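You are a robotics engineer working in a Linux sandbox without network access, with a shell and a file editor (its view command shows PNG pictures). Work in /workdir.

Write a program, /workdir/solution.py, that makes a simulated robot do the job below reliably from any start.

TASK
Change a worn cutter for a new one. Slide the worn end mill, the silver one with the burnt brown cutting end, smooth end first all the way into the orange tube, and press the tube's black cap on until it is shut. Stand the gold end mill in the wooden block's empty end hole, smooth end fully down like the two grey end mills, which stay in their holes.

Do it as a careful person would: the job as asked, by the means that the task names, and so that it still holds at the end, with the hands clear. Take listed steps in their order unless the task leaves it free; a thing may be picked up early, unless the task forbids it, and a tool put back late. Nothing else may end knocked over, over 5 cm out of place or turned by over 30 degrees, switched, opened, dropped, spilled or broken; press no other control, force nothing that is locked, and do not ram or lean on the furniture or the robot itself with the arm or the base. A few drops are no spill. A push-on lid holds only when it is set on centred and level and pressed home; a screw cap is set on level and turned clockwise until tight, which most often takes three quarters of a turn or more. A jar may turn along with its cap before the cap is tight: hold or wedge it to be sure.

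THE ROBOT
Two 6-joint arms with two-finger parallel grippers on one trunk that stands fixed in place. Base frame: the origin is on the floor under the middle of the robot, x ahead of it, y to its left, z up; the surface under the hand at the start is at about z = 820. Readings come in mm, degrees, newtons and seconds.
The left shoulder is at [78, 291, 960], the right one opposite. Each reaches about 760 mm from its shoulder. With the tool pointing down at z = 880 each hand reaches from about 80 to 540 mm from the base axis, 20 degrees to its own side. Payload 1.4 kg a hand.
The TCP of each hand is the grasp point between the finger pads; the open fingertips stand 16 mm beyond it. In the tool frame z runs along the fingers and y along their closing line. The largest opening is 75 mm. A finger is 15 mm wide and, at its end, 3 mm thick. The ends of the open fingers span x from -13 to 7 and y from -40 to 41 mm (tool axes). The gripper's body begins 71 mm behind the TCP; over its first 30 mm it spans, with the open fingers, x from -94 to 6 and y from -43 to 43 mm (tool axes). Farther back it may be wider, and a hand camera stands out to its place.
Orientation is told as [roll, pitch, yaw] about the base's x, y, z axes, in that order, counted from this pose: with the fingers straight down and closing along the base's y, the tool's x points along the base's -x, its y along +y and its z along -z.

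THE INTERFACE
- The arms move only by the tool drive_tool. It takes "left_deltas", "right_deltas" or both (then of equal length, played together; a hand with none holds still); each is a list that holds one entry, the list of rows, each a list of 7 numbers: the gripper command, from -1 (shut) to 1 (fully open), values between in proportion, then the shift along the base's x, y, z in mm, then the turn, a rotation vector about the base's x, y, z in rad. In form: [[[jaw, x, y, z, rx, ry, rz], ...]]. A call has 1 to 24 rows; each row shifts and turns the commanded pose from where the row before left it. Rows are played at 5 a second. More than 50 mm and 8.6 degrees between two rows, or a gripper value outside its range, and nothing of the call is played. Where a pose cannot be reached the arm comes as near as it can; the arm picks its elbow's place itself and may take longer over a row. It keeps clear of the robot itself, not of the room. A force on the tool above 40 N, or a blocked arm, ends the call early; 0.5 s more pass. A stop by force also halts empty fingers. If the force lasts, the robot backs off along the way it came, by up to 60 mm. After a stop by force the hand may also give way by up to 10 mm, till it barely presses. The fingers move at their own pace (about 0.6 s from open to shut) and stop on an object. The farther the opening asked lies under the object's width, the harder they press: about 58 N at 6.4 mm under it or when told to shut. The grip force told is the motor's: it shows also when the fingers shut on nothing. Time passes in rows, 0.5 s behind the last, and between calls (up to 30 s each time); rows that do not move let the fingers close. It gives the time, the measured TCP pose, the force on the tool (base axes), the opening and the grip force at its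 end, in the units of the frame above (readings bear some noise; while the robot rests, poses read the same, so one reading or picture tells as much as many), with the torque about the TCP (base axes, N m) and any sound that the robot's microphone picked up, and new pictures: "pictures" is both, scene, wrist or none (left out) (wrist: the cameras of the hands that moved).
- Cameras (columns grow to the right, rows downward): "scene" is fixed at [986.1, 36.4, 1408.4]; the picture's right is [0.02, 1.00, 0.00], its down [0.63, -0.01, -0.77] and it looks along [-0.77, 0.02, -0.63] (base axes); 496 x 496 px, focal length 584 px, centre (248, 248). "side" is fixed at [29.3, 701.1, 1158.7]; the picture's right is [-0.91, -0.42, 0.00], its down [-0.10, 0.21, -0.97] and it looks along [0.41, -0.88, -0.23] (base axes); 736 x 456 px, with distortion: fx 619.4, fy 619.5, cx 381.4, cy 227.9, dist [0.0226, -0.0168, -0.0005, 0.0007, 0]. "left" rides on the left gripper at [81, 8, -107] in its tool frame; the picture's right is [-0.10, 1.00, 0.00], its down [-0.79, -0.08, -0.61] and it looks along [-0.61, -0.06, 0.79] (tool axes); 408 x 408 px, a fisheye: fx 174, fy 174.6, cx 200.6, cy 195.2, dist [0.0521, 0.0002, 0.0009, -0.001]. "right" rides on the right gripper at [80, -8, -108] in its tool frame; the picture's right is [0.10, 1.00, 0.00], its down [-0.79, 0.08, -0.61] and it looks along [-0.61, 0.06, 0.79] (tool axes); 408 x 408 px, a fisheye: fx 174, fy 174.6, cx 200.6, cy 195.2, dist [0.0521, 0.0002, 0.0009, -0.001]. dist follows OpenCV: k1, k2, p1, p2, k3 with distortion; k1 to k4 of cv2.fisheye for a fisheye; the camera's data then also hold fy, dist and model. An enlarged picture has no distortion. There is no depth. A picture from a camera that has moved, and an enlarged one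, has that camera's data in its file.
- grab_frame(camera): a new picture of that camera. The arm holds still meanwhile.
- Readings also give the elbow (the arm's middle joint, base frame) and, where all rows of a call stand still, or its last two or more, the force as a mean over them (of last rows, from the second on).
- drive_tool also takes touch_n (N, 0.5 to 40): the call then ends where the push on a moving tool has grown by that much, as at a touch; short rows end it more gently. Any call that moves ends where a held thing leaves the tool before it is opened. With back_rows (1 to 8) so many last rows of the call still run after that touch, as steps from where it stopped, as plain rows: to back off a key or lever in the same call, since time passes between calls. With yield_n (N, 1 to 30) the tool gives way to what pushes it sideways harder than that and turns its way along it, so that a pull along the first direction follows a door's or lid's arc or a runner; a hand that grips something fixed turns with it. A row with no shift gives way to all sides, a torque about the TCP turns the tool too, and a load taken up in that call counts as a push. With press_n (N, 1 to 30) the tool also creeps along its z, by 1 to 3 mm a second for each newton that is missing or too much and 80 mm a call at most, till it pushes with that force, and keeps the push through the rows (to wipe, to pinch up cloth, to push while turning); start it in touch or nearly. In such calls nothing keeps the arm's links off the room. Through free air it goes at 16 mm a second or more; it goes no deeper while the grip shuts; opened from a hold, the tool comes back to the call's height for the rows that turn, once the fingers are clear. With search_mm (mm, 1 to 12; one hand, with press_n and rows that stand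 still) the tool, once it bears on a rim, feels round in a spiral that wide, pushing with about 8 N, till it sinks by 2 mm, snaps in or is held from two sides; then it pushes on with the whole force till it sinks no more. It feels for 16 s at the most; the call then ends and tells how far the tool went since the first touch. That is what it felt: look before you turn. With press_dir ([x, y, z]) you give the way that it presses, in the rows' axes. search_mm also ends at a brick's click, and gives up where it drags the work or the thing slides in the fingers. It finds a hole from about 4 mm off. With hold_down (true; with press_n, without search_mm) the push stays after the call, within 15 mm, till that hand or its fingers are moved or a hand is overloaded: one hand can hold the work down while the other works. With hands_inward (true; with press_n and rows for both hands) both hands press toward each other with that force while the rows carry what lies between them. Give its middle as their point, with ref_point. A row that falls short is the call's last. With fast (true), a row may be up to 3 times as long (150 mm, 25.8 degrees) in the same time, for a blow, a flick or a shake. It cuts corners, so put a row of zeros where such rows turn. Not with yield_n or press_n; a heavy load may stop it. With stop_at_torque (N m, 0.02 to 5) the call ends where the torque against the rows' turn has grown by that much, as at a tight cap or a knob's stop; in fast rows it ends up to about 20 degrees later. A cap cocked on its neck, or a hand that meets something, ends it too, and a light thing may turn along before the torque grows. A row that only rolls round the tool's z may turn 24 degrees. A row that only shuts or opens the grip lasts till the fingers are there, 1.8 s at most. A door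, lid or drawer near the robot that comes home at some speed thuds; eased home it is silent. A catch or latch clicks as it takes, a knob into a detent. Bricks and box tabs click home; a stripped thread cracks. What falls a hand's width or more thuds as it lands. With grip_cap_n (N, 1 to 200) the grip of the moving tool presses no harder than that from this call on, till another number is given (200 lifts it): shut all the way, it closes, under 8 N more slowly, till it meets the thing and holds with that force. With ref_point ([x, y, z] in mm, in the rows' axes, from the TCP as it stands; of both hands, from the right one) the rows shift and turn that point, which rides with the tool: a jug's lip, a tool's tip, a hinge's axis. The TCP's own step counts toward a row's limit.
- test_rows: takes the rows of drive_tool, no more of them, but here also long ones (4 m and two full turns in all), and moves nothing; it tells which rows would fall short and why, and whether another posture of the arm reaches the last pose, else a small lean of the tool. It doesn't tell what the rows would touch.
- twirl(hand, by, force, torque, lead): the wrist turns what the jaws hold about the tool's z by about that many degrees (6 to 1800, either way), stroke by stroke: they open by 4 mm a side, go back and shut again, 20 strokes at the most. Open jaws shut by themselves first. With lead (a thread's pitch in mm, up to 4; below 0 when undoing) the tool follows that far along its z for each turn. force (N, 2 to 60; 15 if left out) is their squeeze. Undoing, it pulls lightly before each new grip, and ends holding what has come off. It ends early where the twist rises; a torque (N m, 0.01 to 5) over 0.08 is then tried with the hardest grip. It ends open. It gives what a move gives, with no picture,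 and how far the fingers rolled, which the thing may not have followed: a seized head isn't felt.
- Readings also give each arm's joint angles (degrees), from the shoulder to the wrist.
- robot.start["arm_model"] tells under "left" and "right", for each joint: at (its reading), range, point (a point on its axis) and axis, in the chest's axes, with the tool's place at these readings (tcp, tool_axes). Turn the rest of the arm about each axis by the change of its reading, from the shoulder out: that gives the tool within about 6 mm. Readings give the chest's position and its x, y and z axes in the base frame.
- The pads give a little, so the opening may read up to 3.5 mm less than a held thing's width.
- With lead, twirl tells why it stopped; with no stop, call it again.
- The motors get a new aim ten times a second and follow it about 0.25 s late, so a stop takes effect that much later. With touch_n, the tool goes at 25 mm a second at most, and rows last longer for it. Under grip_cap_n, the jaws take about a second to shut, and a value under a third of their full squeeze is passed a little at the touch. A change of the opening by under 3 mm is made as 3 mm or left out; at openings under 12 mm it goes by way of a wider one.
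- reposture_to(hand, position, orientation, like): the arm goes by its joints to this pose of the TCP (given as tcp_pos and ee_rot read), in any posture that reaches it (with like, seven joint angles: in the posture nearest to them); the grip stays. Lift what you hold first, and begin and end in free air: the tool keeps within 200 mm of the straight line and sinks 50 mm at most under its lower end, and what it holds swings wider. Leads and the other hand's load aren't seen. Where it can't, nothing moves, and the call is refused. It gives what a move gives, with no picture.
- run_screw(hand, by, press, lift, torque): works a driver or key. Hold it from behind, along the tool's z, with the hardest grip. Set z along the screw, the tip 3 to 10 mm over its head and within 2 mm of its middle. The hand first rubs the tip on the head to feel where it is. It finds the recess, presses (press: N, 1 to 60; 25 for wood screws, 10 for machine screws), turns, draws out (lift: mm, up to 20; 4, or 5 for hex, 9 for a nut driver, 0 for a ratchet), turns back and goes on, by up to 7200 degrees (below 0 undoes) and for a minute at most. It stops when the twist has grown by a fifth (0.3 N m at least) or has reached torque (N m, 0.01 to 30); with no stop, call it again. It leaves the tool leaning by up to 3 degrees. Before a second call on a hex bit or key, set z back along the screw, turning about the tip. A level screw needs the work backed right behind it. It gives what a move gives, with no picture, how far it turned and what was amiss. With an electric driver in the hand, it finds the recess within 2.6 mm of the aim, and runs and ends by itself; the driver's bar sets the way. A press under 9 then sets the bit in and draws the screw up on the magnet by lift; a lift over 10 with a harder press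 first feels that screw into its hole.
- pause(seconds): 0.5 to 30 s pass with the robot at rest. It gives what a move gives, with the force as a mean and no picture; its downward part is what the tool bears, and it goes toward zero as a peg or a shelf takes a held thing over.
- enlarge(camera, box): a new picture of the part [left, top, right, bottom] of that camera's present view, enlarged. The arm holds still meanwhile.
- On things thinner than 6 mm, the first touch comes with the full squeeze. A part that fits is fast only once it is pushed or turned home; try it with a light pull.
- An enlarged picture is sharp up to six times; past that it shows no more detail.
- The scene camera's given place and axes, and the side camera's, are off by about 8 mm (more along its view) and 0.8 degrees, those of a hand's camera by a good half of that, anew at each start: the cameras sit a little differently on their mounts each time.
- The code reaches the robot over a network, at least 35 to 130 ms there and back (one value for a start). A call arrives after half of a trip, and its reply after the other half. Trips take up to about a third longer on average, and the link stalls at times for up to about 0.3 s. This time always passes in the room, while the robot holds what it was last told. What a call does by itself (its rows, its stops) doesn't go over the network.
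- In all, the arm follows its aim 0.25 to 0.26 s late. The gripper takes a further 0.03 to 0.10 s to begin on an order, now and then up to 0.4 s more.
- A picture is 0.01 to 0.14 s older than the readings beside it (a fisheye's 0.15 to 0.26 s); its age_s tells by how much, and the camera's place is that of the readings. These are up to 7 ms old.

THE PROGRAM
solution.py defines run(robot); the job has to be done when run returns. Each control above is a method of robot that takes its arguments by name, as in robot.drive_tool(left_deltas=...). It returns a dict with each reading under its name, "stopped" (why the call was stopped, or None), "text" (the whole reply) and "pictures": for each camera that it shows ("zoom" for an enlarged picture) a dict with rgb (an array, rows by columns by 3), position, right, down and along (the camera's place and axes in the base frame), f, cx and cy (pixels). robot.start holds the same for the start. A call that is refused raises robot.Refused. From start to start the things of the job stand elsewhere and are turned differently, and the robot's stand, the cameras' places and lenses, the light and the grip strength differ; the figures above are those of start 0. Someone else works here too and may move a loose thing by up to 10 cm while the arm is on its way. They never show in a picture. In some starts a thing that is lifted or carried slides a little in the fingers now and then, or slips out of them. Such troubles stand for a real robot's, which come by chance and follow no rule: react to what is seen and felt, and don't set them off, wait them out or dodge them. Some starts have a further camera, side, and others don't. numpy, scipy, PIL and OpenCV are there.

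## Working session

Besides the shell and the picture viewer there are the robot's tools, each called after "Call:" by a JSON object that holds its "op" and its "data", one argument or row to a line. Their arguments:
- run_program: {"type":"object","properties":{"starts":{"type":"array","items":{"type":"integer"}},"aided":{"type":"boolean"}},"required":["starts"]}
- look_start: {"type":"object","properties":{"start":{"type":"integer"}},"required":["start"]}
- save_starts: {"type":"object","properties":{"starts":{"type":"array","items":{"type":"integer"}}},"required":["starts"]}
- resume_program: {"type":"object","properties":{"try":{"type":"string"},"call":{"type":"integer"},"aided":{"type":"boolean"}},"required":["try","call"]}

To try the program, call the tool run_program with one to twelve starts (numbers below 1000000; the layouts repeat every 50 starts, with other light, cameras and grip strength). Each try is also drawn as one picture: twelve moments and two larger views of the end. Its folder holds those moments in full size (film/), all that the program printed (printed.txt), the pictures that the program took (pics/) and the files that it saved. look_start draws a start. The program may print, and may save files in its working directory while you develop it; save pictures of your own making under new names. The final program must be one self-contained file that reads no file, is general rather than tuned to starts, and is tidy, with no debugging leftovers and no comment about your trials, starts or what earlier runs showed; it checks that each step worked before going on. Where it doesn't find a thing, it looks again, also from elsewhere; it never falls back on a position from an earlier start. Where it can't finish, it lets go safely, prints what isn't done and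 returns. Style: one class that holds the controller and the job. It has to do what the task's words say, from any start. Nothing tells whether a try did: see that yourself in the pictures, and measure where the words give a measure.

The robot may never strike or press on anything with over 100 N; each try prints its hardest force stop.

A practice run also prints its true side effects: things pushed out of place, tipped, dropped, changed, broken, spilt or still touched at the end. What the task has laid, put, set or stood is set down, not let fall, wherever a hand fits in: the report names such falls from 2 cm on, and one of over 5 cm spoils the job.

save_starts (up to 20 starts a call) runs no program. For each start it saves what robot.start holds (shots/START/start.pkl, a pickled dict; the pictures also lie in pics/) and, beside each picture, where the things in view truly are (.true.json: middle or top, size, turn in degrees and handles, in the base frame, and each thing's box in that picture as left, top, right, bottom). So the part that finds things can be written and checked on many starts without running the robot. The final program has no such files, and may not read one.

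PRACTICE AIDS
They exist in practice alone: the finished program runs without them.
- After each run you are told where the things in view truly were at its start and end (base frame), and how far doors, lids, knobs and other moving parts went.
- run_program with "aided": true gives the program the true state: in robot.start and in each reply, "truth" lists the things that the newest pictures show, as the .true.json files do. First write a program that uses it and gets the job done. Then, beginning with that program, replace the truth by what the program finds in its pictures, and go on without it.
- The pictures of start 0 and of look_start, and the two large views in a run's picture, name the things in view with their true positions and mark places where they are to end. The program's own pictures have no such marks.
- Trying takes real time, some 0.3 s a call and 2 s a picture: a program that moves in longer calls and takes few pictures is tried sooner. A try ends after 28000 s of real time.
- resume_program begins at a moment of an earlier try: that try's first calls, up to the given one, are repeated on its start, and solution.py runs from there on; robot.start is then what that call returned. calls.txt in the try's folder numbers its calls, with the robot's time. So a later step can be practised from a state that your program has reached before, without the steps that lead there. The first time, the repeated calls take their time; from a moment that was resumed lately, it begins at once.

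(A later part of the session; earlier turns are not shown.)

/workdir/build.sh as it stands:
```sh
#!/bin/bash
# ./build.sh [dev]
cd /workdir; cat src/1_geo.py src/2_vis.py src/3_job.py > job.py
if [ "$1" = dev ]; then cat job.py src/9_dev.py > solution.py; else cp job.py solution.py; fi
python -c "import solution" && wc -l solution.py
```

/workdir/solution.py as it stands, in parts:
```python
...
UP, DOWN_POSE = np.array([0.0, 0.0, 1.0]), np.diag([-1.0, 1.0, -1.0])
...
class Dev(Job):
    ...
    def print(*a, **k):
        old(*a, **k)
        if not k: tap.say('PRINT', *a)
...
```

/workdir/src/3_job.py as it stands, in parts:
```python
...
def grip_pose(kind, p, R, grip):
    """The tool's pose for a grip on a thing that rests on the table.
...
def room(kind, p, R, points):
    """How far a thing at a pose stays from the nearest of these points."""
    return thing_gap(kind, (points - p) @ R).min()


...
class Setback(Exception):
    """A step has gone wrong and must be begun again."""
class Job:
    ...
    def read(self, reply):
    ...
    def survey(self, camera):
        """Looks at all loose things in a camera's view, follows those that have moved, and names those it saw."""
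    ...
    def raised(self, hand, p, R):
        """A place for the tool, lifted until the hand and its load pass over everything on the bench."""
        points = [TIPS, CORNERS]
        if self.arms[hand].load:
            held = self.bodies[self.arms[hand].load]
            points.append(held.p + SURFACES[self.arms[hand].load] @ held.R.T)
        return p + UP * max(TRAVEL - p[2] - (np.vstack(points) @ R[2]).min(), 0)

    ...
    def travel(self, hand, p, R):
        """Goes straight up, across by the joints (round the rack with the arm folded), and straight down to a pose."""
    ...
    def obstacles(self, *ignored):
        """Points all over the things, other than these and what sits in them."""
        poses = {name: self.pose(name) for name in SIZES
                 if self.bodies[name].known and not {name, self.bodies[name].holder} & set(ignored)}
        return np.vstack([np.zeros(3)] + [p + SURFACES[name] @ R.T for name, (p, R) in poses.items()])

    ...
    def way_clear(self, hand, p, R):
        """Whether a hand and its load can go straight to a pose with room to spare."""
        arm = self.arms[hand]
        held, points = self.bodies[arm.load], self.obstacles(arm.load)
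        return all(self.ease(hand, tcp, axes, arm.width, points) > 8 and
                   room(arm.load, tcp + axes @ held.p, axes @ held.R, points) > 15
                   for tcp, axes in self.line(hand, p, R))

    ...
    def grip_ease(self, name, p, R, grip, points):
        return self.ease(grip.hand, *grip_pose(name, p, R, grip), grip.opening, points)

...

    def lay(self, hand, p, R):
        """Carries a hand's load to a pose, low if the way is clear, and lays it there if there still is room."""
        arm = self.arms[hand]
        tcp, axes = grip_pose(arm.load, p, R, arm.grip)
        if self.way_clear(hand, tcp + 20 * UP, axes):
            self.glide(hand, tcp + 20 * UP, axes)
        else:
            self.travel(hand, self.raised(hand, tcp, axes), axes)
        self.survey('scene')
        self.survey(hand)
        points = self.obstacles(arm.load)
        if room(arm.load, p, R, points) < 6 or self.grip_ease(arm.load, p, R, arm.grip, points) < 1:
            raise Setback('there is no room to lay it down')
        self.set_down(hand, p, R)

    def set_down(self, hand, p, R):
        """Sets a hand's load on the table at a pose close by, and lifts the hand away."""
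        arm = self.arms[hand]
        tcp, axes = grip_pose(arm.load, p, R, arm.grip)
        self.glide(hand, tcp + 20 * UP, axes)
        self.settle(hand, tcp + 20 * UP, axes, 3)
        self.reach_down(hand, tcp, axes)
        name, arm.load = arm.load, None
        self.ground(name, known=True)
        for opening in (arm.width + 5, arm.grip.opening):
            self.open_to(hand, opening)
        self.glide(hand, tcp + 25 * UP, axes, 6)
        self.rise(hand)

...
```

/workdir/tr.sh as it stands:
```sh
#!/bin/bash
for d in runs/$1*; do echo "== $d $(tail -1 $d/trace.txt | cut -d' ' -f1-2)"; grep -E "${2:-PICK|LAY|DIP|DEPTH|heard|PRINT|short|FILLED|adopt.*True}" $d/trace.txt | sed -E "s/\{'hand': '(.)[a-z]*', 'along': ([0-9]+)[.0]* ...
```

Call:
{"op": "run_program", "data": {
  "starts": [157,101,105,119,200,203,214,252,258,270,271,275],
  "aided": false
}}

```text
start 157: the program ran to its end; ended at 518 s after 290 calls; force stops 0; side effects: none; picture: runs/037_start157/film.png
truly, at the start (base frame, mm): worn 12 mm end mill middle [394.0, 50.0, 826.0], turned -90.0 degrees; tube top [501.0, 8.0, 824.0], turned 86.0 degrees; end mill tube middle [501.0, 8.0, 866.0], turned 86.0 degrees; 12 mm end mill middle [508.0, 100.0, 826.0], turned -90.0 degrees; fourth block hole top [670.0, 13.0, 828.0], turned -90.0 degrees; tube cap middle [410.0, -40.0, 829.0], turned -90.0 degrees; tool holder middle [412.0, 453.0, 1087.0], turned -90.0 degrees; tool holder middle [499.0, 461.0, 1082.0], turned -90.0 degrees; 12 mm end mill middle [670.0, 127.0, 869.0], turned -90.0 degrees; 12 mm end mill middle [670.0, 51.0, 869.0], turned -50.0 degrees
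truly, at the end (base frame, mm): worn 12 mm end mill middle [500.0, 9.0, 865.0], turned 101.0 degrees; tube top [501.0, 8.0, 824.0], turned 86.0 degrees; end mill tube middle [501.0, 8.0, 866.0], turned 86.0 degrees; 12 mm end mill middle [669.0, 14.0, 869.0], turned 122.0 degrees; fourth block hole top [670.0, 13.0, 828.0], turned -90.0 degrees; tool holder middle [604.0, 467.0, 1090.0], turned -90.0 degrees
truly, parts that move: bench scale tare button slides from 0 (shut) to 2 (open) mm: -0 at the start, -0 to -0 on the way, -0 at the end; main switch turns from 0 (shut) to 90 (open) degrees: 90 at the start, 90 to 90 on the way, 90 at the end
Setback: the fingers have lost the worn.
Done.

start 101: the program ran to its end; ended at 553 s after 309 calls; force stops 0; side effects: none; picture: runs/037_start101/film.png
truly, at the start (base frame, mm): worn 12 mm end mill middle [343.0, 0.0, 826.0], turned -90.0 degrees; tube top [481.0, -77.0, 824.0], turned -151.0 degrees; end mill tube middle [481.0, -77.0, 866.0], turned -151.0 degrees; 12 mm end mill middle [459.0, 50.0, 826.0], turned -90.0 degrees; fourth block hole top [620.0, -37.0, 828.0], turned -90.0 degrees; tool holder middle [362.0, 403.0, 1087.0], turned -90.0 degrees; tube cap middle [360.0, -90.0, 829.0], turned -90.0 degrees; tool holder middle [449.0, 411.0, 1082.0], turned -90.0 degrees; tool holder middle [554.0, 417.0, 1090.0], turned -90.0 degrees; 12 mm end mill middle [620.0, 1.0, 869.0], turned -50.0 degrees; collet middle [626.0, -240.0, 844.0], turned -90.0 degrees; end mill block middle [620.0, 20.0, 838.0], turned -90.0 degrees; 12 mm end mill middle [620.0, 77.0, 869.0], turned -90.0 degrees
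truly, at the end (base frame, mm): worn 12 mm end mill middle [478.0, -77.0, 865.0], turned 132.0 degrees; tube top [480.0, -78.0, 824.0], turned -151.0 degrees; end mill tube middle [480.0, -78.0, 866.0], turned -151.0 degrees; 12 mm end mill middle [620.0, -37.0, 869.0], turned 160.0 degrees; fourth block hole top [620.0, -37.0, 828.0], turned -90.0 degrees; tool holder middle [362.0, 403.0, 1087.0], turned -90.0 degrees; tool holder middle [449.0, 411.0, 1082.0], turned -90.0 degrees; tool holder middle [554.0, 417.0, 1090.0], turned -90.0 degrees
truly, parts that move: bench scale tare button slides from 0 (shut) to 2 (open) mm: -0 at the start, -0 to -0 on the way, -0 at the end
Setback: the fingers have lost the gold.
Done.

start 105: the program ran to its end; ended at 468 s after 277 calls; force stops 0; side effects: none; picture: runs/037_start105/film.png
truly, at the start (base frame, mm): worn 12 mm end mill middle [444.0, 50.0, 826.0], turned -90.0 degrees; tube top [450.0, -104.0, 824.0], turned -123.0 degrees; end mill tube middle [450.0, -104.0, 866.0], turned -123.0 degrees; 12 mm end mill middle [558.0, 100.0, 826.0], turned -90.0 degrees; fourth block hole top [720.0, 13.0, 828.0], turned -90.0 degrees; tool holder middle [462.0, 453.0, 1087.0], turned -90.0 degrees; tool holder middle [549.0, 461.0, 1082.0], turned -90.0 degrees; tube cap middle [460.0, -40.0, 829.0], turned -90.0 degrees; tool holder middle [654.0, 467.0, 1090.0], turned -90.0 degrees
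truly, at the end (base frame, mm): worn 12 mm end mill middle [446.0, -100.0, 865.0], turned 60.0 degrees; tube top [447.0, -101.0, 824.0], turned -122.0 degrees; end mill tube middle [447.0, -101.0, 866.0], turned -122.0 degrees; 12 mm end mill middle [723.0, 13.0, 869.0], turned 102.0 degrees; fourth block hole top [721.0, 13.0, 828.0], turned -90.0 degrees; tool holder middle [462.0, 453.0, 1087.0], turned -90.0 degrees; tool holder middle [549.0, 461.0, 1082.0], turned -90.0 degrees; tube cap middle [447.0, -101.0, 906.0], turned -74.0 degrees
truly, parts that move: bench scale tare button slides from 0 (shut) to 2 (open) mm: -0 at the start, -0 to -0 on the way, -0 at the end
Done.

start 119: the program ran to its end; ended at 526 s after 309 calls; force stops 0; side effects: none; picture: runs/037_start119/film.png
truly, at the start (base frame, mm): worn 12 mm end mill middle [393.0, 0.0, 826.0], turned -90.0 degrees; tube top [458.0, -174.0, 824.0], turned 130.0 degrees; end mill tube middle [458.0, -174.0, 866.0], turned 130.0 degrees; 12 mm end mill middle [509.0, 50.0, 826.0], turned -90.0 degrees; fourth block hole top [670.0, -37.0, 828.0], turned -90.0 degrees; tool holder middle [412.0, 403.0, 1087.0], turned -90.0 degrees; tool holder middle [499.0, 411.0, 1082.0], turned -90.0 degrees; tube cap middle [410.0, -90.0, 829.0], turned -90.0 degrees; tool holder middle [604.0, 417.0, 1090.0], turned -90.0 degrees; collet nut middle [670.0, 220.0, 927.0], turned -90.0 degrees; collet chuck middle [670.0, 220.0, 882.0], turned -90.0 degrees; collet middle [676.0, -240.0, 844.0], turned -90.0 degrees; collet middle [676.0, -292.0, 844.0], turned -90.0 degrees; collet middle [676.0, -344.0, 844.0], turned -90.0 degrees; collet tray middle [700.0, -290.0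, 829.0], turned -88.0 degrees; collet middle [726.0, -240.0, 844.0], turned -90.0 degrees
truly, at the end (base frame, mm): worn 12 mm end mill middle [456.0, -173.0, 865.0], turned 53.0 degrees; tube top [457.0, -174.0, 824.0], turned 130.0 degrees; end mill tube middle [457.0, -174.0, 866.0], turned 130.0 degrees; 12 mm end mill middle [670.0, -38.0, 869.0], turned 163.0 degrees; fourth block hole top [670.0, -37.0, 828.0], turned -90.0 degrees; tool holder middle [412.0, 403.0, 1087.0], turned -90.0 degrees; tool holder middle [499.0, 411.0, 1082.0], turned -90.0 degrees; tube cap middle [457.0, -174.0, 906.0], turned -87.0 degrees; tool holder middle [604.0, 417.0, 1090.0], turned -90.0 degrees
truly, parts that move: bench scale tare button slides from 0 (shut) to 2 (open) mm: -0 at the start, -0 to -0 on the way, -0 at the end
Setback: the fingers have lost the gold.
Done.

start 200: the program ran to its end; ended at 663 s after 384 calls; force stops 0; side effects: none; picture: runs/037_start200/film.png
truly, at the start (base frame, mm): worn 12 mm end mill middle [344.0, 100.0, 826.0], turned -90.0 degrees; tube top [487.0, 61.0, 824.0], turned -115.0 degrees; end mill tube middle [487.0, 61.0, 866.0], turned -115.0 degrees; 12 mm end mill middle [458.0, 150.0, 826.0], turned -90.0 degrees; fourth block hole top [620.0, 63.0, 828.0], turned -90.0 degrees; collet middle [626.0, -244.0, 844.0], turned -90.0 degrees; collet middle [626.0, -192.0, 844.0], turned -90.0 degrees; tube cap middle [360.0, 10.0, 829.0], turned -90.0 degrees; collet middle [626.0, -140.0, 844.0], turned -90.0 degrees; collet tray middle [650.0, -190.0, 829.0], turned -88.0 degrees; measure button middle [625.0, -485.0, 901.0], slid to -0.0 (shut 0.0, open 4.0); tool holder middle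 [362.0, 503.0, 1087.0], turned -90.0 degrees; collet middle [676.0, -140.0, 844.0], turned -90.0 degrees; runout button middle [625.0, -540.0, 901.0], slid to -0.0 (shut 0.0, open 4.0); tool holder middle [449.0, 511.0, 1082.0], turned -90.0 degrees; cool button middle [625.0, -595.0, 901.0], slid to -0.0 (shut 0.0, open 4.0)
truly, at the end (base frame, mm): worn 12 mm end mill middle [487.0, 62.0, 865.0], turned 6.0 degrees; tube top [486.0, 61.0, 824.0], turned -115.0 degrees; end mill tube middle [486.0, 61.0, 866.0], turned -115.0 degrees; 12 mm end mill middle [619.0, 62.0, 869.0], turned 158.0 degrees; fourth block hole top [620.0, 63.0, 828.0], turned -90.0 degrees; tool holder middle [362.0, 503.0, 1087.0], turned -90.0 degrees; collet nut middle [620.0, 320.0, 927.0], turned -90.0 degrees
truly, parts that move: measure button slides from 0 (shut) to 4 (open) mm: -0 at the start, -0 to -0 on the way, -0 at the end; runout button slides from 0 (shut) to 4 (open) mm: -0 at the start, -0 to -0 on the way, -0 at the end; cool button slides from 0 (shut) to 4 (open) mm: -0 at the start, -0 to -0 on the way, -0 at the end; bench scale tare button slides from 0 (shut) to 2 (open) mm: -0 at the start, -0 to -0 on the way, -0 at the end; main switch turns from 0 (shut) to 90 (open) degrees: 90 at the start, 90 to 90 on the way, 90 at the end; clamp switch turns from 0 (shut) to 90 (open) degrees: 0 at the start, 0 to 0 on the way, 0 at the end
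Setback: the fingers have lost the worn.
Setback: the fingers have lost the gold.
Done.

start 203: the program ran to its end; ended at 514 s after 296 calls; force stops 0; side effects: none; picture: runs/037_start203/film.png
truly, at the start (base frame, mm): worn 12 mm end mill middle [344.0, 100.0, 826.0], turned -90.0 degrees; tube top [398.0, -117.0, 824.0], turned -130.0 degrees; end mill tube middle [398.0, -117.0, 866.0], turned -130.0 degrees; 12 mm end mill middle [459.0, 150.0, 826.0], turned -90.0 degrees; fourth block hole top [620.0, 63.0, 828.0], turned -90.0 degrees; tool holder middle [362.0, 503.0, 1087.0], turned -90.0 degrees; tool holder middle [449.0, 511.0, 1082.0], turned -90.0 degrees; tube cap middle [360.0, 10.0, 829.0], turned -90.0 degrees; tool holder middle [554.0, 517.0, 1090.0], turned -90.0 degrees; collet middle [626.0, -140.0, 844.0], turned -90.0 degrees; collet middle [626.0, -192.0, 844.0], turned -90.0 degrees; collet middle [626.0, -244.0, 844.0], turned -90.0 degrees; collet tray middle [650.0, -190.0, 829.0], turned -88.0 degrees; collet middle [676.0, -140.0, 844.0], turned -90.0 degrees; 12 mm end mill middle [620.0, 101.0, 869.0], turned -50.0 degrees
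truly, at the end (base frame, mm): worn 12 mm end mill middle [395.0, -119.0, 865.0], turned 112.0 degrees; tube top [396.0, -118.0, 824.0], turned -130.0 degrees; end mill tube middle [396.0, -118.0, 866.0], turned -130.0 degrees; 12 mm end mill middle [622.0, 64.0, 869.0], turned -53.0 degrees; fourth block hole top [621.0, 63.0, 828.0], turned -90.0 degrees; tool holder middle [362.0, 503.0, 1087.0], turned -90.0 degrees; tool holder middle [449.0, 511.0, 1082.0], turned -90.0 degrees; tube cap middle [396.0, -118.0, 906.0], turned -106.0 degrees; tool holder middle [554.0, 517.0, 1090.0], turned -90.0 degrees
truly, parts that move: bench scale tare button slides from 0 (shut) to 2 (open) mm: -0 at the start, -0 to -0 on the way, -0 at the end; measure button slides from 0 (shut) to 4 (open) mm: -0 at the start, -0 to -0 on the way, -0 at the end; runout button slides from 0 (shut) to 4 (open) mm: -0 at the start, -0 to -0 on the way, -0 at the end; cool button slides from 0 (shut) to 4 (open) mm: -0 at the start, -0 to -0 on the way, -0 at the end; main switch turns from 0 (shut) to 90 (open) degrees: 90 at the start, 90 to 90 on the way, 90 at the end; clamp switch turns from 0 (shut) to 90 (open) degrees: 0 at the start, 0 to 0 on the way, 0 at the end
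Setback: the fingers have lost the gold.
Done.

start 214: the program ran to its end; ended at 443 s after 263 calls; force stops 0; side effects: none; picture: runs/037_start214/film.png
truly, at the start (base frame, mm): worn 12 mm end mill middle [343.0, 0.0, 826.0], turned -90.0 degrees; tube top [477.0, -17.0, 824.0], turned 21.0 degrees; end mill tube middle [477.0, -17.0, 866.0], turned 21.0 degrees; 12 mm end mill middle [459.0, 50.0, 826.0], turned -90.0 degrees; fourth block hole top [620.0, -37.0, 828.0], turned -90.0 degrees; tube cap middle [360.0, -90.0, 829.0], turned -90.0 degrees; tool holder middle [362.0, 403.0, 1087.0], turned -90.0 degrees; tool holder middle [449.0, 411.0, 1082.0], turned -90.0 degrees; collet middle [626.0, -240.0, 844.0], turned -90.0 degrees; 12 mm end mill middle [620.0, 77.0, 869.0], turned -90.0 degrees; collet nut middle [620.0, 220.0, 927.0], turned -90.0 degrees; 12 mm end mill middle [620.0, 1.0, 869.0], turned -50.0 degrees; collet middle [626.0, -292.0, 844.0], turned -90.0 degrees; end mill block middle [620.0, 20.0, 838.0], turned -90.0 degrees; collet chuck middle [620.0, 220.0, 882.0], turned -90.0 degrees; collet middle [626.0, -344.0, 844.0], turned -90.0 degrees
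truly, at the end (base frame, mm): worn 12 mm end mill middle [477.0, -18.0, 865.0], turned 140.0 degrees; tube top [477.0, -17.0, 824.0], turned 21.0 degrees; end mill tube middle [477.0, -17.0, 866.0], turned 21.0 degrees; 12 mm end mill middle [620.0, -37.0, 869.0], turned 161.0 degrees; fourth block hole top [620.0, -37.0, 828.0], turned -90.0 degrees; tool holder middle [362.0, 403.0, 1087.0], turned -90.0 degrees; tool holder middle [449.0, 411.0, 1082.0], turned -90.0 degrees; tool holder middle [554.0, 417.0, 1090.0], turned -90.0 degrees
truly, parts that move: bench scale tare button slides from 0 (shut) to 2 (open) mm: -0 at the start, -0 to -0 on the way, -0 at the end
Done.

start 252: the program ran to its end; ended at 466 s after 271 calls; force stops 0; side effects: none; picture: runs/037_start252/film.png
truly, at the start (base frame, mm): worn 12 mm end mill middle [444.0, 100.0, 826.0], turned -90.0 degrees; tube top [499.0, -51.0, 824.0], turned -172.0 degrees; end mill tube middle [499.0, -51.0, 866.0], turned -172.0 degrees; 12 mm end mill middle [558.0, 150.0, 826.0], turned -90.0 degrees; fourth block hole top [720.0, 63.0, 828.0], turned -90.0 degrees; tool holder middle [462.0, 503.0, 1087.0], turned -90.0 degrees; tube cap middle [460.0, 10.0, 829.0], turned -90.0 degrees; tool holder middle [549.0, 511.0, 1082.0], turned -90.0 degrees; tool holder middle [654.0, 517.0, 1090.0], turned -90.0 degrees
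truly, at the end (base frame, mm): worn 12 mm end mill middle [498.0, -51.0, 865.0], turned 71.0 degrees; tube top [498.0, -52.0, 824.0], turned -173.0 degrees; end mill tube middle [498.0, -52.0, 866.0], turned -173.0 degrees; 12 mm end mill middle [720.0, 63.0, 869.0], turned 139.0 degrees; fourth block hole top [720.0, 63.0, 828.0], turned -90.0 degrees; tool holder middle [462.0, 503.0, 1087.0], turned -90.0 degrees; tool holder middle [549.0, 511.0, 1082.0], turned -90.0 degrees
truly, parts that move: bench scale tare button slides from 0 (shut) to 2 (open) mm: -0 at the start, -0 to -0 on the way, -0 at the end; measure button slides from 0 (shut) to 4 (open) mm: -0 at the start, -0 to -0 on the way, -0 at the end
Done.

start 258: the program ran to its end; ended at 520 s after 293 calls; force stops 0; side effects: none; picture: runs/037_start258/film.png
truly, at the start (base frame, mm): worn 12 mm end mill middle [394.0, 50.0, 826.0], turned -90.0 degrees; tube top [409.0, -94.0, 824.0], turned 73.0 degrees; end mill tube middle [409.0, -94.0, 866.0], turned 73.0 degrees; 12 mm end mill middle [508.0, 100.0, 826.0], turned -90.0 degrees; fourth block hole top [670.0, 13.0, 828.0], turned -90.0 degrees; tool holder middle [412.0, 453.0, 1087.0], turned -90.0 degrees; tool holder middle [499.0, 461.0, 1082.0], turned -90.0 degrees; tube cap middle [410.0, -40.0, 829.0], turned -90.0 degrees; tool holder middle [604.0, 467.0, 1090.0], turned -90.0 degrees
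truly, at the end (base frame, mm): worn 12 mm end mill middle [408.0, -92.0, 865.0], turned 57.0 degrees; tube top [409.0, -93.0, 824.0], turned 73.0 degrees; end mill tube middle [409.0, -93.0, 866.0], turned 73.0 degrees; 12 mm end mill middle [669.0, 13.0, 869.0], turned 123.0 degrees; fourth block hole top [670.0, 13.0, 828.0], turned -90.0 degrees; tool holder middle [412.0, 453.0, 1087.0], turned -90.0 degrees; tool holder middle [499.0, 461.0, 1082.0], turned -90.0 degrees; tube cap middle [409.0, -93.0, 906.0], turned -63.0 degrees; tool holder middle [604.0, 467.0, 1090.0], turned -90.0 degrees
truly, parts that move: bench scale tare button slides from 0 (shut) to 2 (open) mm: -0 at the start, -0 to -0 on the way, -0 at the end; measure button slides from 0 (shut) to 4 (open) mm: -0 at the start, -0 to -0 on the way, -0 at the end; main switch turns from 0 (shut) to 90 (open) degrees: 90 at the start, 90 to 90 on the way, 90 at the end
Done.

start 270: the program ran to its end; ended at 517 s after 321 calls; force stops 0; side effects: none; picture: runs/037_start270/film.png
truly, at the start (base frame, mm): worn 12 mm end mill middle [394.0, 100.0, 826.0], turned -90.0 degrees; tube top [400.0, 63.0, 824.0], turned -32.0 degrees; end mill tube middle [400.0, 63.0, 866.0], turned -32.0 degrees; 12 mm end mill middle [509.0, 150.0, 826.0], turned -90.0 degrees; fourth block hole top [670.0, 63.0, 828.0], turned -90.0 degrees; tube cap middle [410.0, 10.0, 829.0], turned -90.0 degrees; tool holder middle [412.0, 503.0, 1087.0], turned -90.0 degrees; tool holder middle [499.0, 511.0, 1082.0], turned -90.0 degrees; 12 mm end mill middle [670.0, 177.0, 869.0], turned -90.0 degrees; collet nut middle [670.0, 320.0, 927.0], turned -90.0 degrees; 12 mm end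 mill middle [670.0, 101.0, 869.0], turned -50.0 degrees; end mill block middle [670.0, 120.0, 838.0], turned -90.0 degrees; collet chuck middle [670.0, 320.0, 882.0], turned -90.0 degrees
truly, at the end (base frame, mm): worn 12 mm end mill middle [398.0, 58.0, 865.0], turned 122.0 degrees; tube top [398.0, 60.0, 824.0], turned -33.0 degrees; end mill tube middle [398.0, 60.0, 866.0], turned -33.0 degrees; 12 mm end mill middle [671.0, 64.0, 869.0], turned 77.0 degrees; fourth block hole top [670.0, 63.0, 828.0], turned -90.0 degrees; tube cap middle [398.0, 60.0, 906.0], turned -118.0 degrees; 12 mm end mill middle [670.0, 101.0, 869.0], turned -50.0 degrees; 12 mm end mill middle [670.0, 177.0, 869.0], turned -90.0 degrees; end mill block middle [670.0, 120.0, 838.0], turned -90.0 degrees; collet nut middle [670.0, 320.0, 927.0], turned -90.0 degrees; collet chuck middle [670.0, 320.0, 882.0], turned -90.0 degrees
truly, parts that move: bench scale tare button slides from 0 (shut) to 2 (open) mm: -0 at the start, -0 to -0 on the way, -0 at the end
Done.

start 271: the program ran to its end; ended at 553 s after 296 calls; force stops 0; side effects: none; picture: runs/037_start271/film.png
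truly, at the start (base frame, mm): worn 12 mm end mill middle [444.0, 100.0, 826.0], turned -90.0 degrees; tube top [434.0, -65.0, 824.0], turned 51.0 degrees; end mill tube middle [434.0, -65.0, 866.0], turned 51.0 degrees; 12 mm end mill middle [559.0, 150.0, 826.0], turned -90.0 degrees; fourth block hole top [720.0, 63.0, 828.0], turned -90.0 degrees; tube cap middle [460.0, 10.0, 829.0], turned -90.0 degrees; tool holder middle [462.0, 503.0, 1087.0], turned -90.0 degrees; tool holder middle [549.0, 511.0, 1082.0], turned -90.0 degrees
truly, at the end (base frame, mm): worn 12 mm end mill middle [434.0, -65.0, 865.0], turned 60.0 degrees; tube top [433.0, -65.0, 824.0], turned 51.0 degrees; end mill tube middle [433.0, -65.0, 866.0], turned 51.0 degrees; 12 mm end mill middle [722.0, 63.0, 869.0], turned 76.0 degrees; fourth block hole top [720.0, 63.0, 828.0], turned -90.0 degrees; tool holder middle [462.0, 503.0, 1087.0], turned -90.0 degrees; tool holder middle [549.0, 511.0, 1082.0], turned -90.0 degrees
truly, parts that move: bench scale tare button slides from 0 (shut) to 2 (open) mm: -0 at the start, -0 to -0 on the way, -0 at the end
Done.

start 275: the program ran to its end; ended at 450 s after 263 calls; force stops 0; side effects: none; picture: runs/037_start275/film.png
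truly, at the start (base frame, mm): worn 12 mm end mill middle [394.0, 100.0, 826.0], turned -90.0 degrees; tube top [380.0, 66.0, 824.0], turned -86.0 degrees; end mill tube middle [380.0, 66.0, 866.0], turned -86.0 degrees; 12 mm end mill middle [508.0, 150.0, 826.0], turned -90.0 degrees; fourth block hole top [670.0, 63.0, 828.0], turned -90.0 degrees; tool holder middle [412.0, 503.0, 1087.0], turned -90.0 degrees; collet middle [676.0, -244.0, 844.0], turned -90.0 degrees; collet middle [676.0, -192.0, 844.0], turned -90.0 degrees; tube cap middle [410.0, 10.0, 829.0], turned -90.0 degrees; collet middle [676.0, -140.0, 844.0], turned -90.0 degrees; collet tray middle [700.0, -190.0, 829.0], turned -88.0 degrees; tool holder middle [499.0, 511.0, 1082.0], turned -90.0 degrees; measure button middle [675.0, -485.0, 901.0], slid to -0.0 (shut 0.0, open 4.0); runout button middle [675.0, -540.0, 901.0], slid to -0.0 (shut 0.0, open 4.0); collet middle [726.0, -140.0, 844.0], turned -90.0 degrees; collet nut middle [670.0, 320.0, 927.0], turned -90.0 degrees
truly, at the end (base frame, mm): worn 12 mm end mill middle [377.0, 65.0, 865.0], turned 69.0 degrees; tube top [379.0, 65.0, 824.0], turned -86.0 degrees; end mill tube middle [379.0, 65.0, 866.0], turned -86.0 degrees; 12 mm end mill middle [671.0, 63.0, 869.0], turned 72.0 degrees; fourth block hole top [670.0, 63.0, 828.0], turned -90.0 degrees; tool holder middle [412.0, 503.0, 1087.0], turned -90.0 degrees; tube cap middle [379.0, 65.0, 906.0], turned -147.0 degrees
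truly, parts that move: measure button slides from 0 (shut) to 4 (open) mm: -0 at the start, -0 to -0 on the way, -0 at the end; runout button slides from 0 (shut) to 4 (open) mm: -0 at the start, -0 to -0 on the way, -0 at the end; cool button slides from 0 (shut) to 4 (open) mm: -0 at the start, -0 to -0 on the way, -0 at the end; bench scale tare button slides from 0 (shut) to 2 (open) mm: -0 at the start, -0 to -0 on the way, -0 at the end
Done.
```

```bash
cd /workdir && ./tr.sh 037 'PICK|picked F|PRINT|DIP.*False|DEPTH|thud|FILLED|adopt.*True' 40 | sed -E 's/\[[0-9]+\] //g; s/ ?adopt [a-z]+ [a-z]+ True \[560[^;]*;//g; s/PRINT //g; s/\[[-0-9. ]*\] [0-9.]+;/;/g; s/PICK //g' | cut -c1-620; echo; for d in runs/037*; do awk '/ LAY /{f=1; n=0} f&&/glide/&&n++<1{printf "%s ", $0}' $d/trace.txt | grep -oE "err \[[^]]*\]" | tr -s ' ' | tr '\n' ' '; done
```

```text
== runs/037_start101 [309 553s]
worn l 42 180 22 0 e15.2;adopt left block True [629.7 13.9 838. ] -> ;worn r 80 0 -30 0 e15.0;FILLED True 0.74 elev 57;cap r 0 30 20 0 e13.9;DEPTH cap 14.71 ;gold l 42 180 34 0 e15.2;gold r 75 0 -20 0 e12.6;['heard: thud', 'stopped in row 8 (right hand): the held thing left the tool; the commanded pose is now ;Setback: the fingers have lost the gold.;adopt scene gold True [467.7 45.9 826. ] -> ;gold l 42 0 34 0 e15.2;gold r 75 0 -20 0 e12.6;DEPTH gold 27.13 ;Done.;
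== runs/037_start105 [277 468s]
worn l 42 180 22 0 e15.2;worn l 80 0 -30 0 e15.2;FILLED True 0.73 elev 59;cap l 0 -60 36 0 e11.6;DEPTH cap 14.56 ;gold l 57 180 34 0 e14.0;gold l 75 0 -20 0 e7.5;DEPTH gold 27.05 ;Done.;
== runs/037_start119 [309 526s]
worn l 42 180 22 0 e15.2;worn l 80 0 -30 0 e15.2;FILLED True 0.73 elev 62;cap r 0 15 20 0 e14.7;DEPTH cap 14.43 ;gold l 42 180 34 0 e15.2;gold r 75 0 -20 0 e12.2;Setback: the fingers have lost the gold.;adopt scene gold True [515.3 11.1 826. ] -> ;gold r 75 0 -25 0 e11.3;DEPTH gold 27.27 ;Done.;
== runs/037_start157 [290 517s]
worn l 42 180 34 0 e15.2;Setback: the fingers have lost the worn.;adopt scene worn True [398.1 47.8 826. ] -> ;worn l 42 180 34 0 e15.2;worn l 80 0 -20 0 e15.2;FILLED True 0.64 elev 52;cap l 0 -45 28 0 e12.6;DEPTH cap 14.62 ;gold l 72 180 34 0 e12.0;gold r 75 0 -20 0 e11.0;DEPTH gold 27.02 ;Done.;
== runs/037_start200 [384 663s]
worn l 42 180 12 0 e15.2;Setback: the fingers have lost the worn.;adopt scene worn True [382.2 99.3 826. ] -> ;worn r 80 0 -30 0 e14.9;adopt scene worn True [378. 105. 826.] -> ;picked False 28.0;worn r 80 0 -25 0 e14.6;FILLED True 0.67 elev 57;cap l 0 -45 20 0 e13.9;DEPTH cap 14.71 ;gold l 42 180 34 0 e14.6;adopt left block True [613.9 135.6 838. ] -> ;gold r 75 0 -20 0 e12.8;['heard: thud', 'stopped in row 14 (right hand): the held thing left the tool; the commanded pose is now;Setback: the fingers have lost the gold.;adopt left gold True [515.4 104.1 826. ] -> ;gold l 78 180 34 0 e6.4;gold r 75 0 -25 0 e12.6;D
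== runs/037_start203 [296 514s]
worn r 80 0 -20 0 e13.9;FILLED True 0.73 elev 61;cap r 0 45 20 0 e15.2;DEPTH cap 14.65 ;gold l 42 180 22 0 e15.2;adopt scene gold True [459.9 152.1 826. ] -> ;picked False 25.9;gold l 42 180 12 0 e15.2;gold r 75 0 -20 0 e12.8;Setback: the fingers have lost the gold.;adopt scene gold True [396.8 108.1 826. ] -> ;gold r 75 0 -20 0 e12.8;DEPTH gold 27.01 ;Done.;
== runs/037_start214 [263 443s]
worn l 42 180 22 0 e15.2;worn r 80 0 -30 0 e14.9;FILLED True 0.72 elev 56;cap r 0 30 20 0 e13.6;DEPTH cap 14.5 ;gold l 72 180 34 0 e11.9;gold r 75 0 -20 0 e12.6;DEPTH gold 26.94 ;Done.;
== runs/037_start252 [271 466s]
worn l 42 180 22 0 e15.2;worn l 80 0 -20 0 e15.2;FILLED True 0.73 elev 57;cap r 0 -30 28 0 e13.0;DEPTH cap 14.67 ;gold l 42 180 34 0 e15.2;gold l 75 0 -20 0 e8.1;DEPTH gold 27.56 ;Done.;
== runs/037_start258 [293 520s]
worn l 42 180 22 0 e15.2;worn l 80 0 -25 0 e15.2;FILLED True 0.73 elev 58;cap l 0 -75 36 0 e11.9;DEPTH cap 14.57 ;gold l 42 180 34 0 e15.2;gold r 75 0 -20 0 e12.5;DEPTH gold 26.78 ;Done.;
== runs/037_start270 [321 517s]
worn r 72 180 46 0 e5.7;worn r 80 0 -30 0 e15.2;adopt scene worn True [483.9 13.5 826. ] -> ;picked False 27.5;worn r 80 0 -30 0 e15.2;FILLED True 0.73 elev 59;cap r 0 75 36 0 e12.6;DIP cap False [ 0.8 1.2 -0.8];DEPTH cap 14.58 ;gold l 42 180 22 0 e15.2;adopt left block True [672.8 134.3 838. ] -> ;gold l 75 0 -20 0 e8.5;DEPTH gold 27.49 ;Done.;
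== runs/037_start271 [296 553s]
worn l 42 180 22 0 e15.2;worn l 80 0 -20 0 e15.2;FILLED True 0.74 elev 61;cap l 0 -75 28 0 e12.7;DEPTH cap 14.65 ;gold l 42 180 34 0 e15.2;gold l 75 0 -20 0 e7.9;DEPTH gold 26.83 ;Done.;
== runs/037_start275 [263 450s]
worn l 5 180 12 0 e8.2;worn l 80 0 -30 0 e15.1;FILLED True 0.63 elev 60;cap r 0 105 28 0 e13.1;DEPTH cap 14.66 ;gold l 42 180 22 0 e15.2;gold l 75 0 -20 0 e8.5;DEPTH gold 27.26 ;Done.;

err [-0.6 1.9 -1.4] err [-1.5 -0.2 -4.2] err [ 0.6 -0.6 -0.1] err [-2. 2.3 -2.2] err [-0.7 1.3 -5.5] err [-0.1 -0. -2.4] err [-0.6 1.2 -2.4] err [-0. -0.9 -2. ] err [-0.4 0.1 -3.5] err [ 1.4 -0.1 -0.3] err [-1.1 1.5 -1. ] err [ 1.9 -0.3 -5.2] err [ 0.1 -0.2 -0.9] err [-0.5 -0.2 -2.2] err [-1.1 -0.2 -3.5] err [-1.2 -0.1 -2.7] err [-2. -0.7 -1.7] err [-0.9 1. -1. ] err [-1.9 -0.4 -5. ] err [ 0.3 -0.7 -2. ] err [-1.5 1. -3.3] err [-1.2 2.3 -2.3] err [ 0.5 0.3 -6.1] err [-1.3 0.3 -1.1] err [-1.2 1.1 -1.9] 
```

```bash
cd /workdir && for r in 270 200 101; do echo == $r; grep -B5 -A9 "adopt left block True" runs/037_start$r/trace.txt | tr -s ' ' | cut -c1-190 | head -24; done
```

```text
== 270
[245 388s] glide left [510.9 117.1 857.5] err [-1.5 1. -3.3]
[246 388s] survey scene block[673. 134. 838.]
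[247 388s] fit FAILED left block 76
[247 388s] fit FAILED left block 79
[247 388s] adopt left block False [672.8 134.3 838. ] -> [669.5 107.8 838. ] 104
[247 388s] adopt left block True [672.8 134.3 838. ] -> [669.4 108.6 838. ] 104
[248 388s] inspect left block[671.8 134.4 838. ] cert 0.16
[248 388s] survey left tube[401. 69.5 866.2] block[671.8 134.4 838. ]
[249 390s] glide left [510.9 117.1 857.5] err [-1.5 0.4 -1.1]
[251 396s] settle 2 err [0.7 0.3 0.5] sag [0.02, -0.13, -0.72, 0.45, 0.02, 0.04]
[252 398s] glide left [510.9 117.1 839. ] err [-0.3 0.6 0.4]
[255 402s] glide left [510.9 117.1 862.5] err [ 1.6 -0.5 5.6]
[256 404s] glide left [512.6 116.6 967.5] err [ 2.1 0.8 11. ]
[257 404s] survey left tube[400.9 69.6 866.2] block[673. 133.9 838. ] gold[511.2 117.1 826. ]
[257 404s] PICK gold l 75 0 -20 0 e8.5
== 200
[206 346s] LAY [445.6 106.6 826. ] 165
[207 347s] glide left [405.1 117.4 857.2] err [-1.1 1.5 -1. ]
[208 347s] survey scene tube[480.1 73.7 866.1] block[613.9 135.6 838. ]
[209 347s] fit FAILED left block 62
[209 347s] adopt left block False [613.9 135.6 838. ] -> [635.8 195.3 838. ] 53
[209 347s] adopt left block True [613.9 135.6 838. ] -> [655.2 190.4 838. ] 72
[210 347s] fit FAILED left block 57
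[210 347s] inspect left 
[210 347s] survey left 
[211 350s] glide left [405.1 117.4 857.2] err [ 0.7 1. -0.3]
[212 353s] settle 1 err [-0. 1.2 -1.1] sag [0.1, 0.02, -0.15, -0.07, 0.18, 0.14]
[213 354s] glide left [405.1 117.4 838.7] err [ 0.7 -0.2 1.5]
[214 356s] glide left [405.1 117.4 836.7] err [ 1.2 -0.3 3.3]
[217 360s] glide left [405.1 117.4 862.2] err [-0.5 1.7 -0.6]
[218 362s] glide left [404.6 119.2 967.2] err [ 0.2 1.3 -0.3]
== 101
[33 63s] survey right cap[365.7 -94.9 829. ] tube[488.1 -82.6 866.1] block[628.8 14.2 838. ] gold[466.4 45.7 826. ] worn[350.5 -4. 826. ]
[35 70s] PICK worn l 42 180 22 0 e15.2
[38 78s] survey scene cap[365.8 -95.1 829. ] tube[488.1 -82.7 866.1] block[628.9 14.3 838. ] gold[466.2 45.3 826. ] worn[350.6 -4. 826. ]
[39 78s] fit FAILED left block 59
[39 78s] adopt left block False [629.7 13.9 838. ] -> [635.7 -6.9 838. ] 86
[39 78s] adopt left block True [629.7 13.9 838. ] -> [630.2 -7. 838. ] 85
[40 78s] inspect left block[636.3 11.8 838. ] cert 0.70
[40 78s] survey left cap[366.8 -96.7 829. ] gold[467.4 43.9 826. ] worn[351.5 -5.3 826. ] block[636.3 11.8 838. ]
[41 83s] glide left [351. -5.3 867.5] err [-0.3 1.6 -1.5]
[42 86s] settle 1 err [ 0.5 0.6 -0.1] sag [0.0, 0.0, 0.0, 0.0, 0.0, 0.0]
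[43 86s] inspect left worn[351.8 -5.2 826. ]
[44 88s] glide left [351.3 -5.2 839. ] err [-1.3 1.3 0.8]
[45 88s] inspect left worn[351.5 -5.2 826. ]
[47 93s] glide left [350.5 -5.5 854.4] err [-0.6 0.5 -1.6]
[47 93s] picked True 10.7
```

```bash
cd /workdir && python - <<'E'
s=open('src/3_job.py').read()
a=s.index('    def lay(self, hand, p, R):'); b=s.index('    def set_down(self')
s=s[:a]+'''    def lay(self, hand, p, R):
        """Lays a hand's load at a pose: straight across if the way is clear, else from above, after another look."""
        arm = self.arms[hand]
        tcp, axes = grip_pose(arm.load, p, R, arm.grip)
        if not self.way_clear(hand, tcp + 20 * UP, axes):
            self.travel(hand, self.raised(hand, tcp, axes), axes)
            self.survey('scene')
            self.survey(hand)
        points = self.obstacles(arm.load)
        if room(arm.load, p, R, points) < 6 or self.grip_ease(arm.load, p, R, arm.grip, points) < 1:
            raise Setback('there is no room to lay it down')
        self.set_down(hand, p, R)

'''+s[b:]
s=s.replace('''"""Sets a hand's load on the table at a pose close by, and lifts the hand away."""''','''"""Carries a hand's load straight to a pose, sets it on the table there, and lifts the hand away."""''')
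open('src/3_job.py','w').write(s)
E
./build.sh; awk 'length>120{print FILENAME": "FNR}' solution.py; python -m pyflakes solution.py 2>&1 | head; grep -nE "open\(|pickle|truth|trace|debug|start [0-9]" solution.py; tail -22 solution.py; cp -r src old/src_v5; python - <<'E'
import ast,re
s=open('/workdir/solution.py').read(); t=ast.parse(s)
names=[n.name for n in ast.walk(t) if isinstance(n,ast.FunctionDef)]+[x.id for n in t.body if isinstance(n,ast.Assign) for tt in n.targets for x in ast.walk(tt) if isinstance(x,ast.Name)]
print('unused:',[n for n in names if len(re.findall(r'\b'+n+r'\b',s))<2])
E
```

```text
1649 solution.py
python3.13: No module named pyflakes
825:        doubt = np.sqrt(np.trace(np.linalg.solve(metric, J @ self.covariance @ J.T)))
                return True
            except (Setback, self.robot.Refused, np.linalg.LinAlgError) as setback:
                print(f'Setback: {setback}.')
        return False

    def run(self):
        steps = [(self.prepare, 'finding the things'),
                 (self.stow_worn_mill, 'stowing the worn end mill in the tube'),
                 (self.shut_tube, 'shutting the tube'),
                 (self.stand_gold_mill, 'standing the gold end mill in the block')]
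        while steps and self.persist(steps[0][0]):
            steps.pop(0)
        undone = [words for _, words in steps]
        if not self.persist(self.clear_hands, look=False):
            undone.append('clearing the hands')
        if not undone and not self.persist(self.search):
            undone.append('confirming that the shut tube and the block still stand')
        print(f"Not done: {'; '.join(undone)}." if undone else 'Done.')


def run(robot):
    Job(robot).run()
unused: ['__init__']
```

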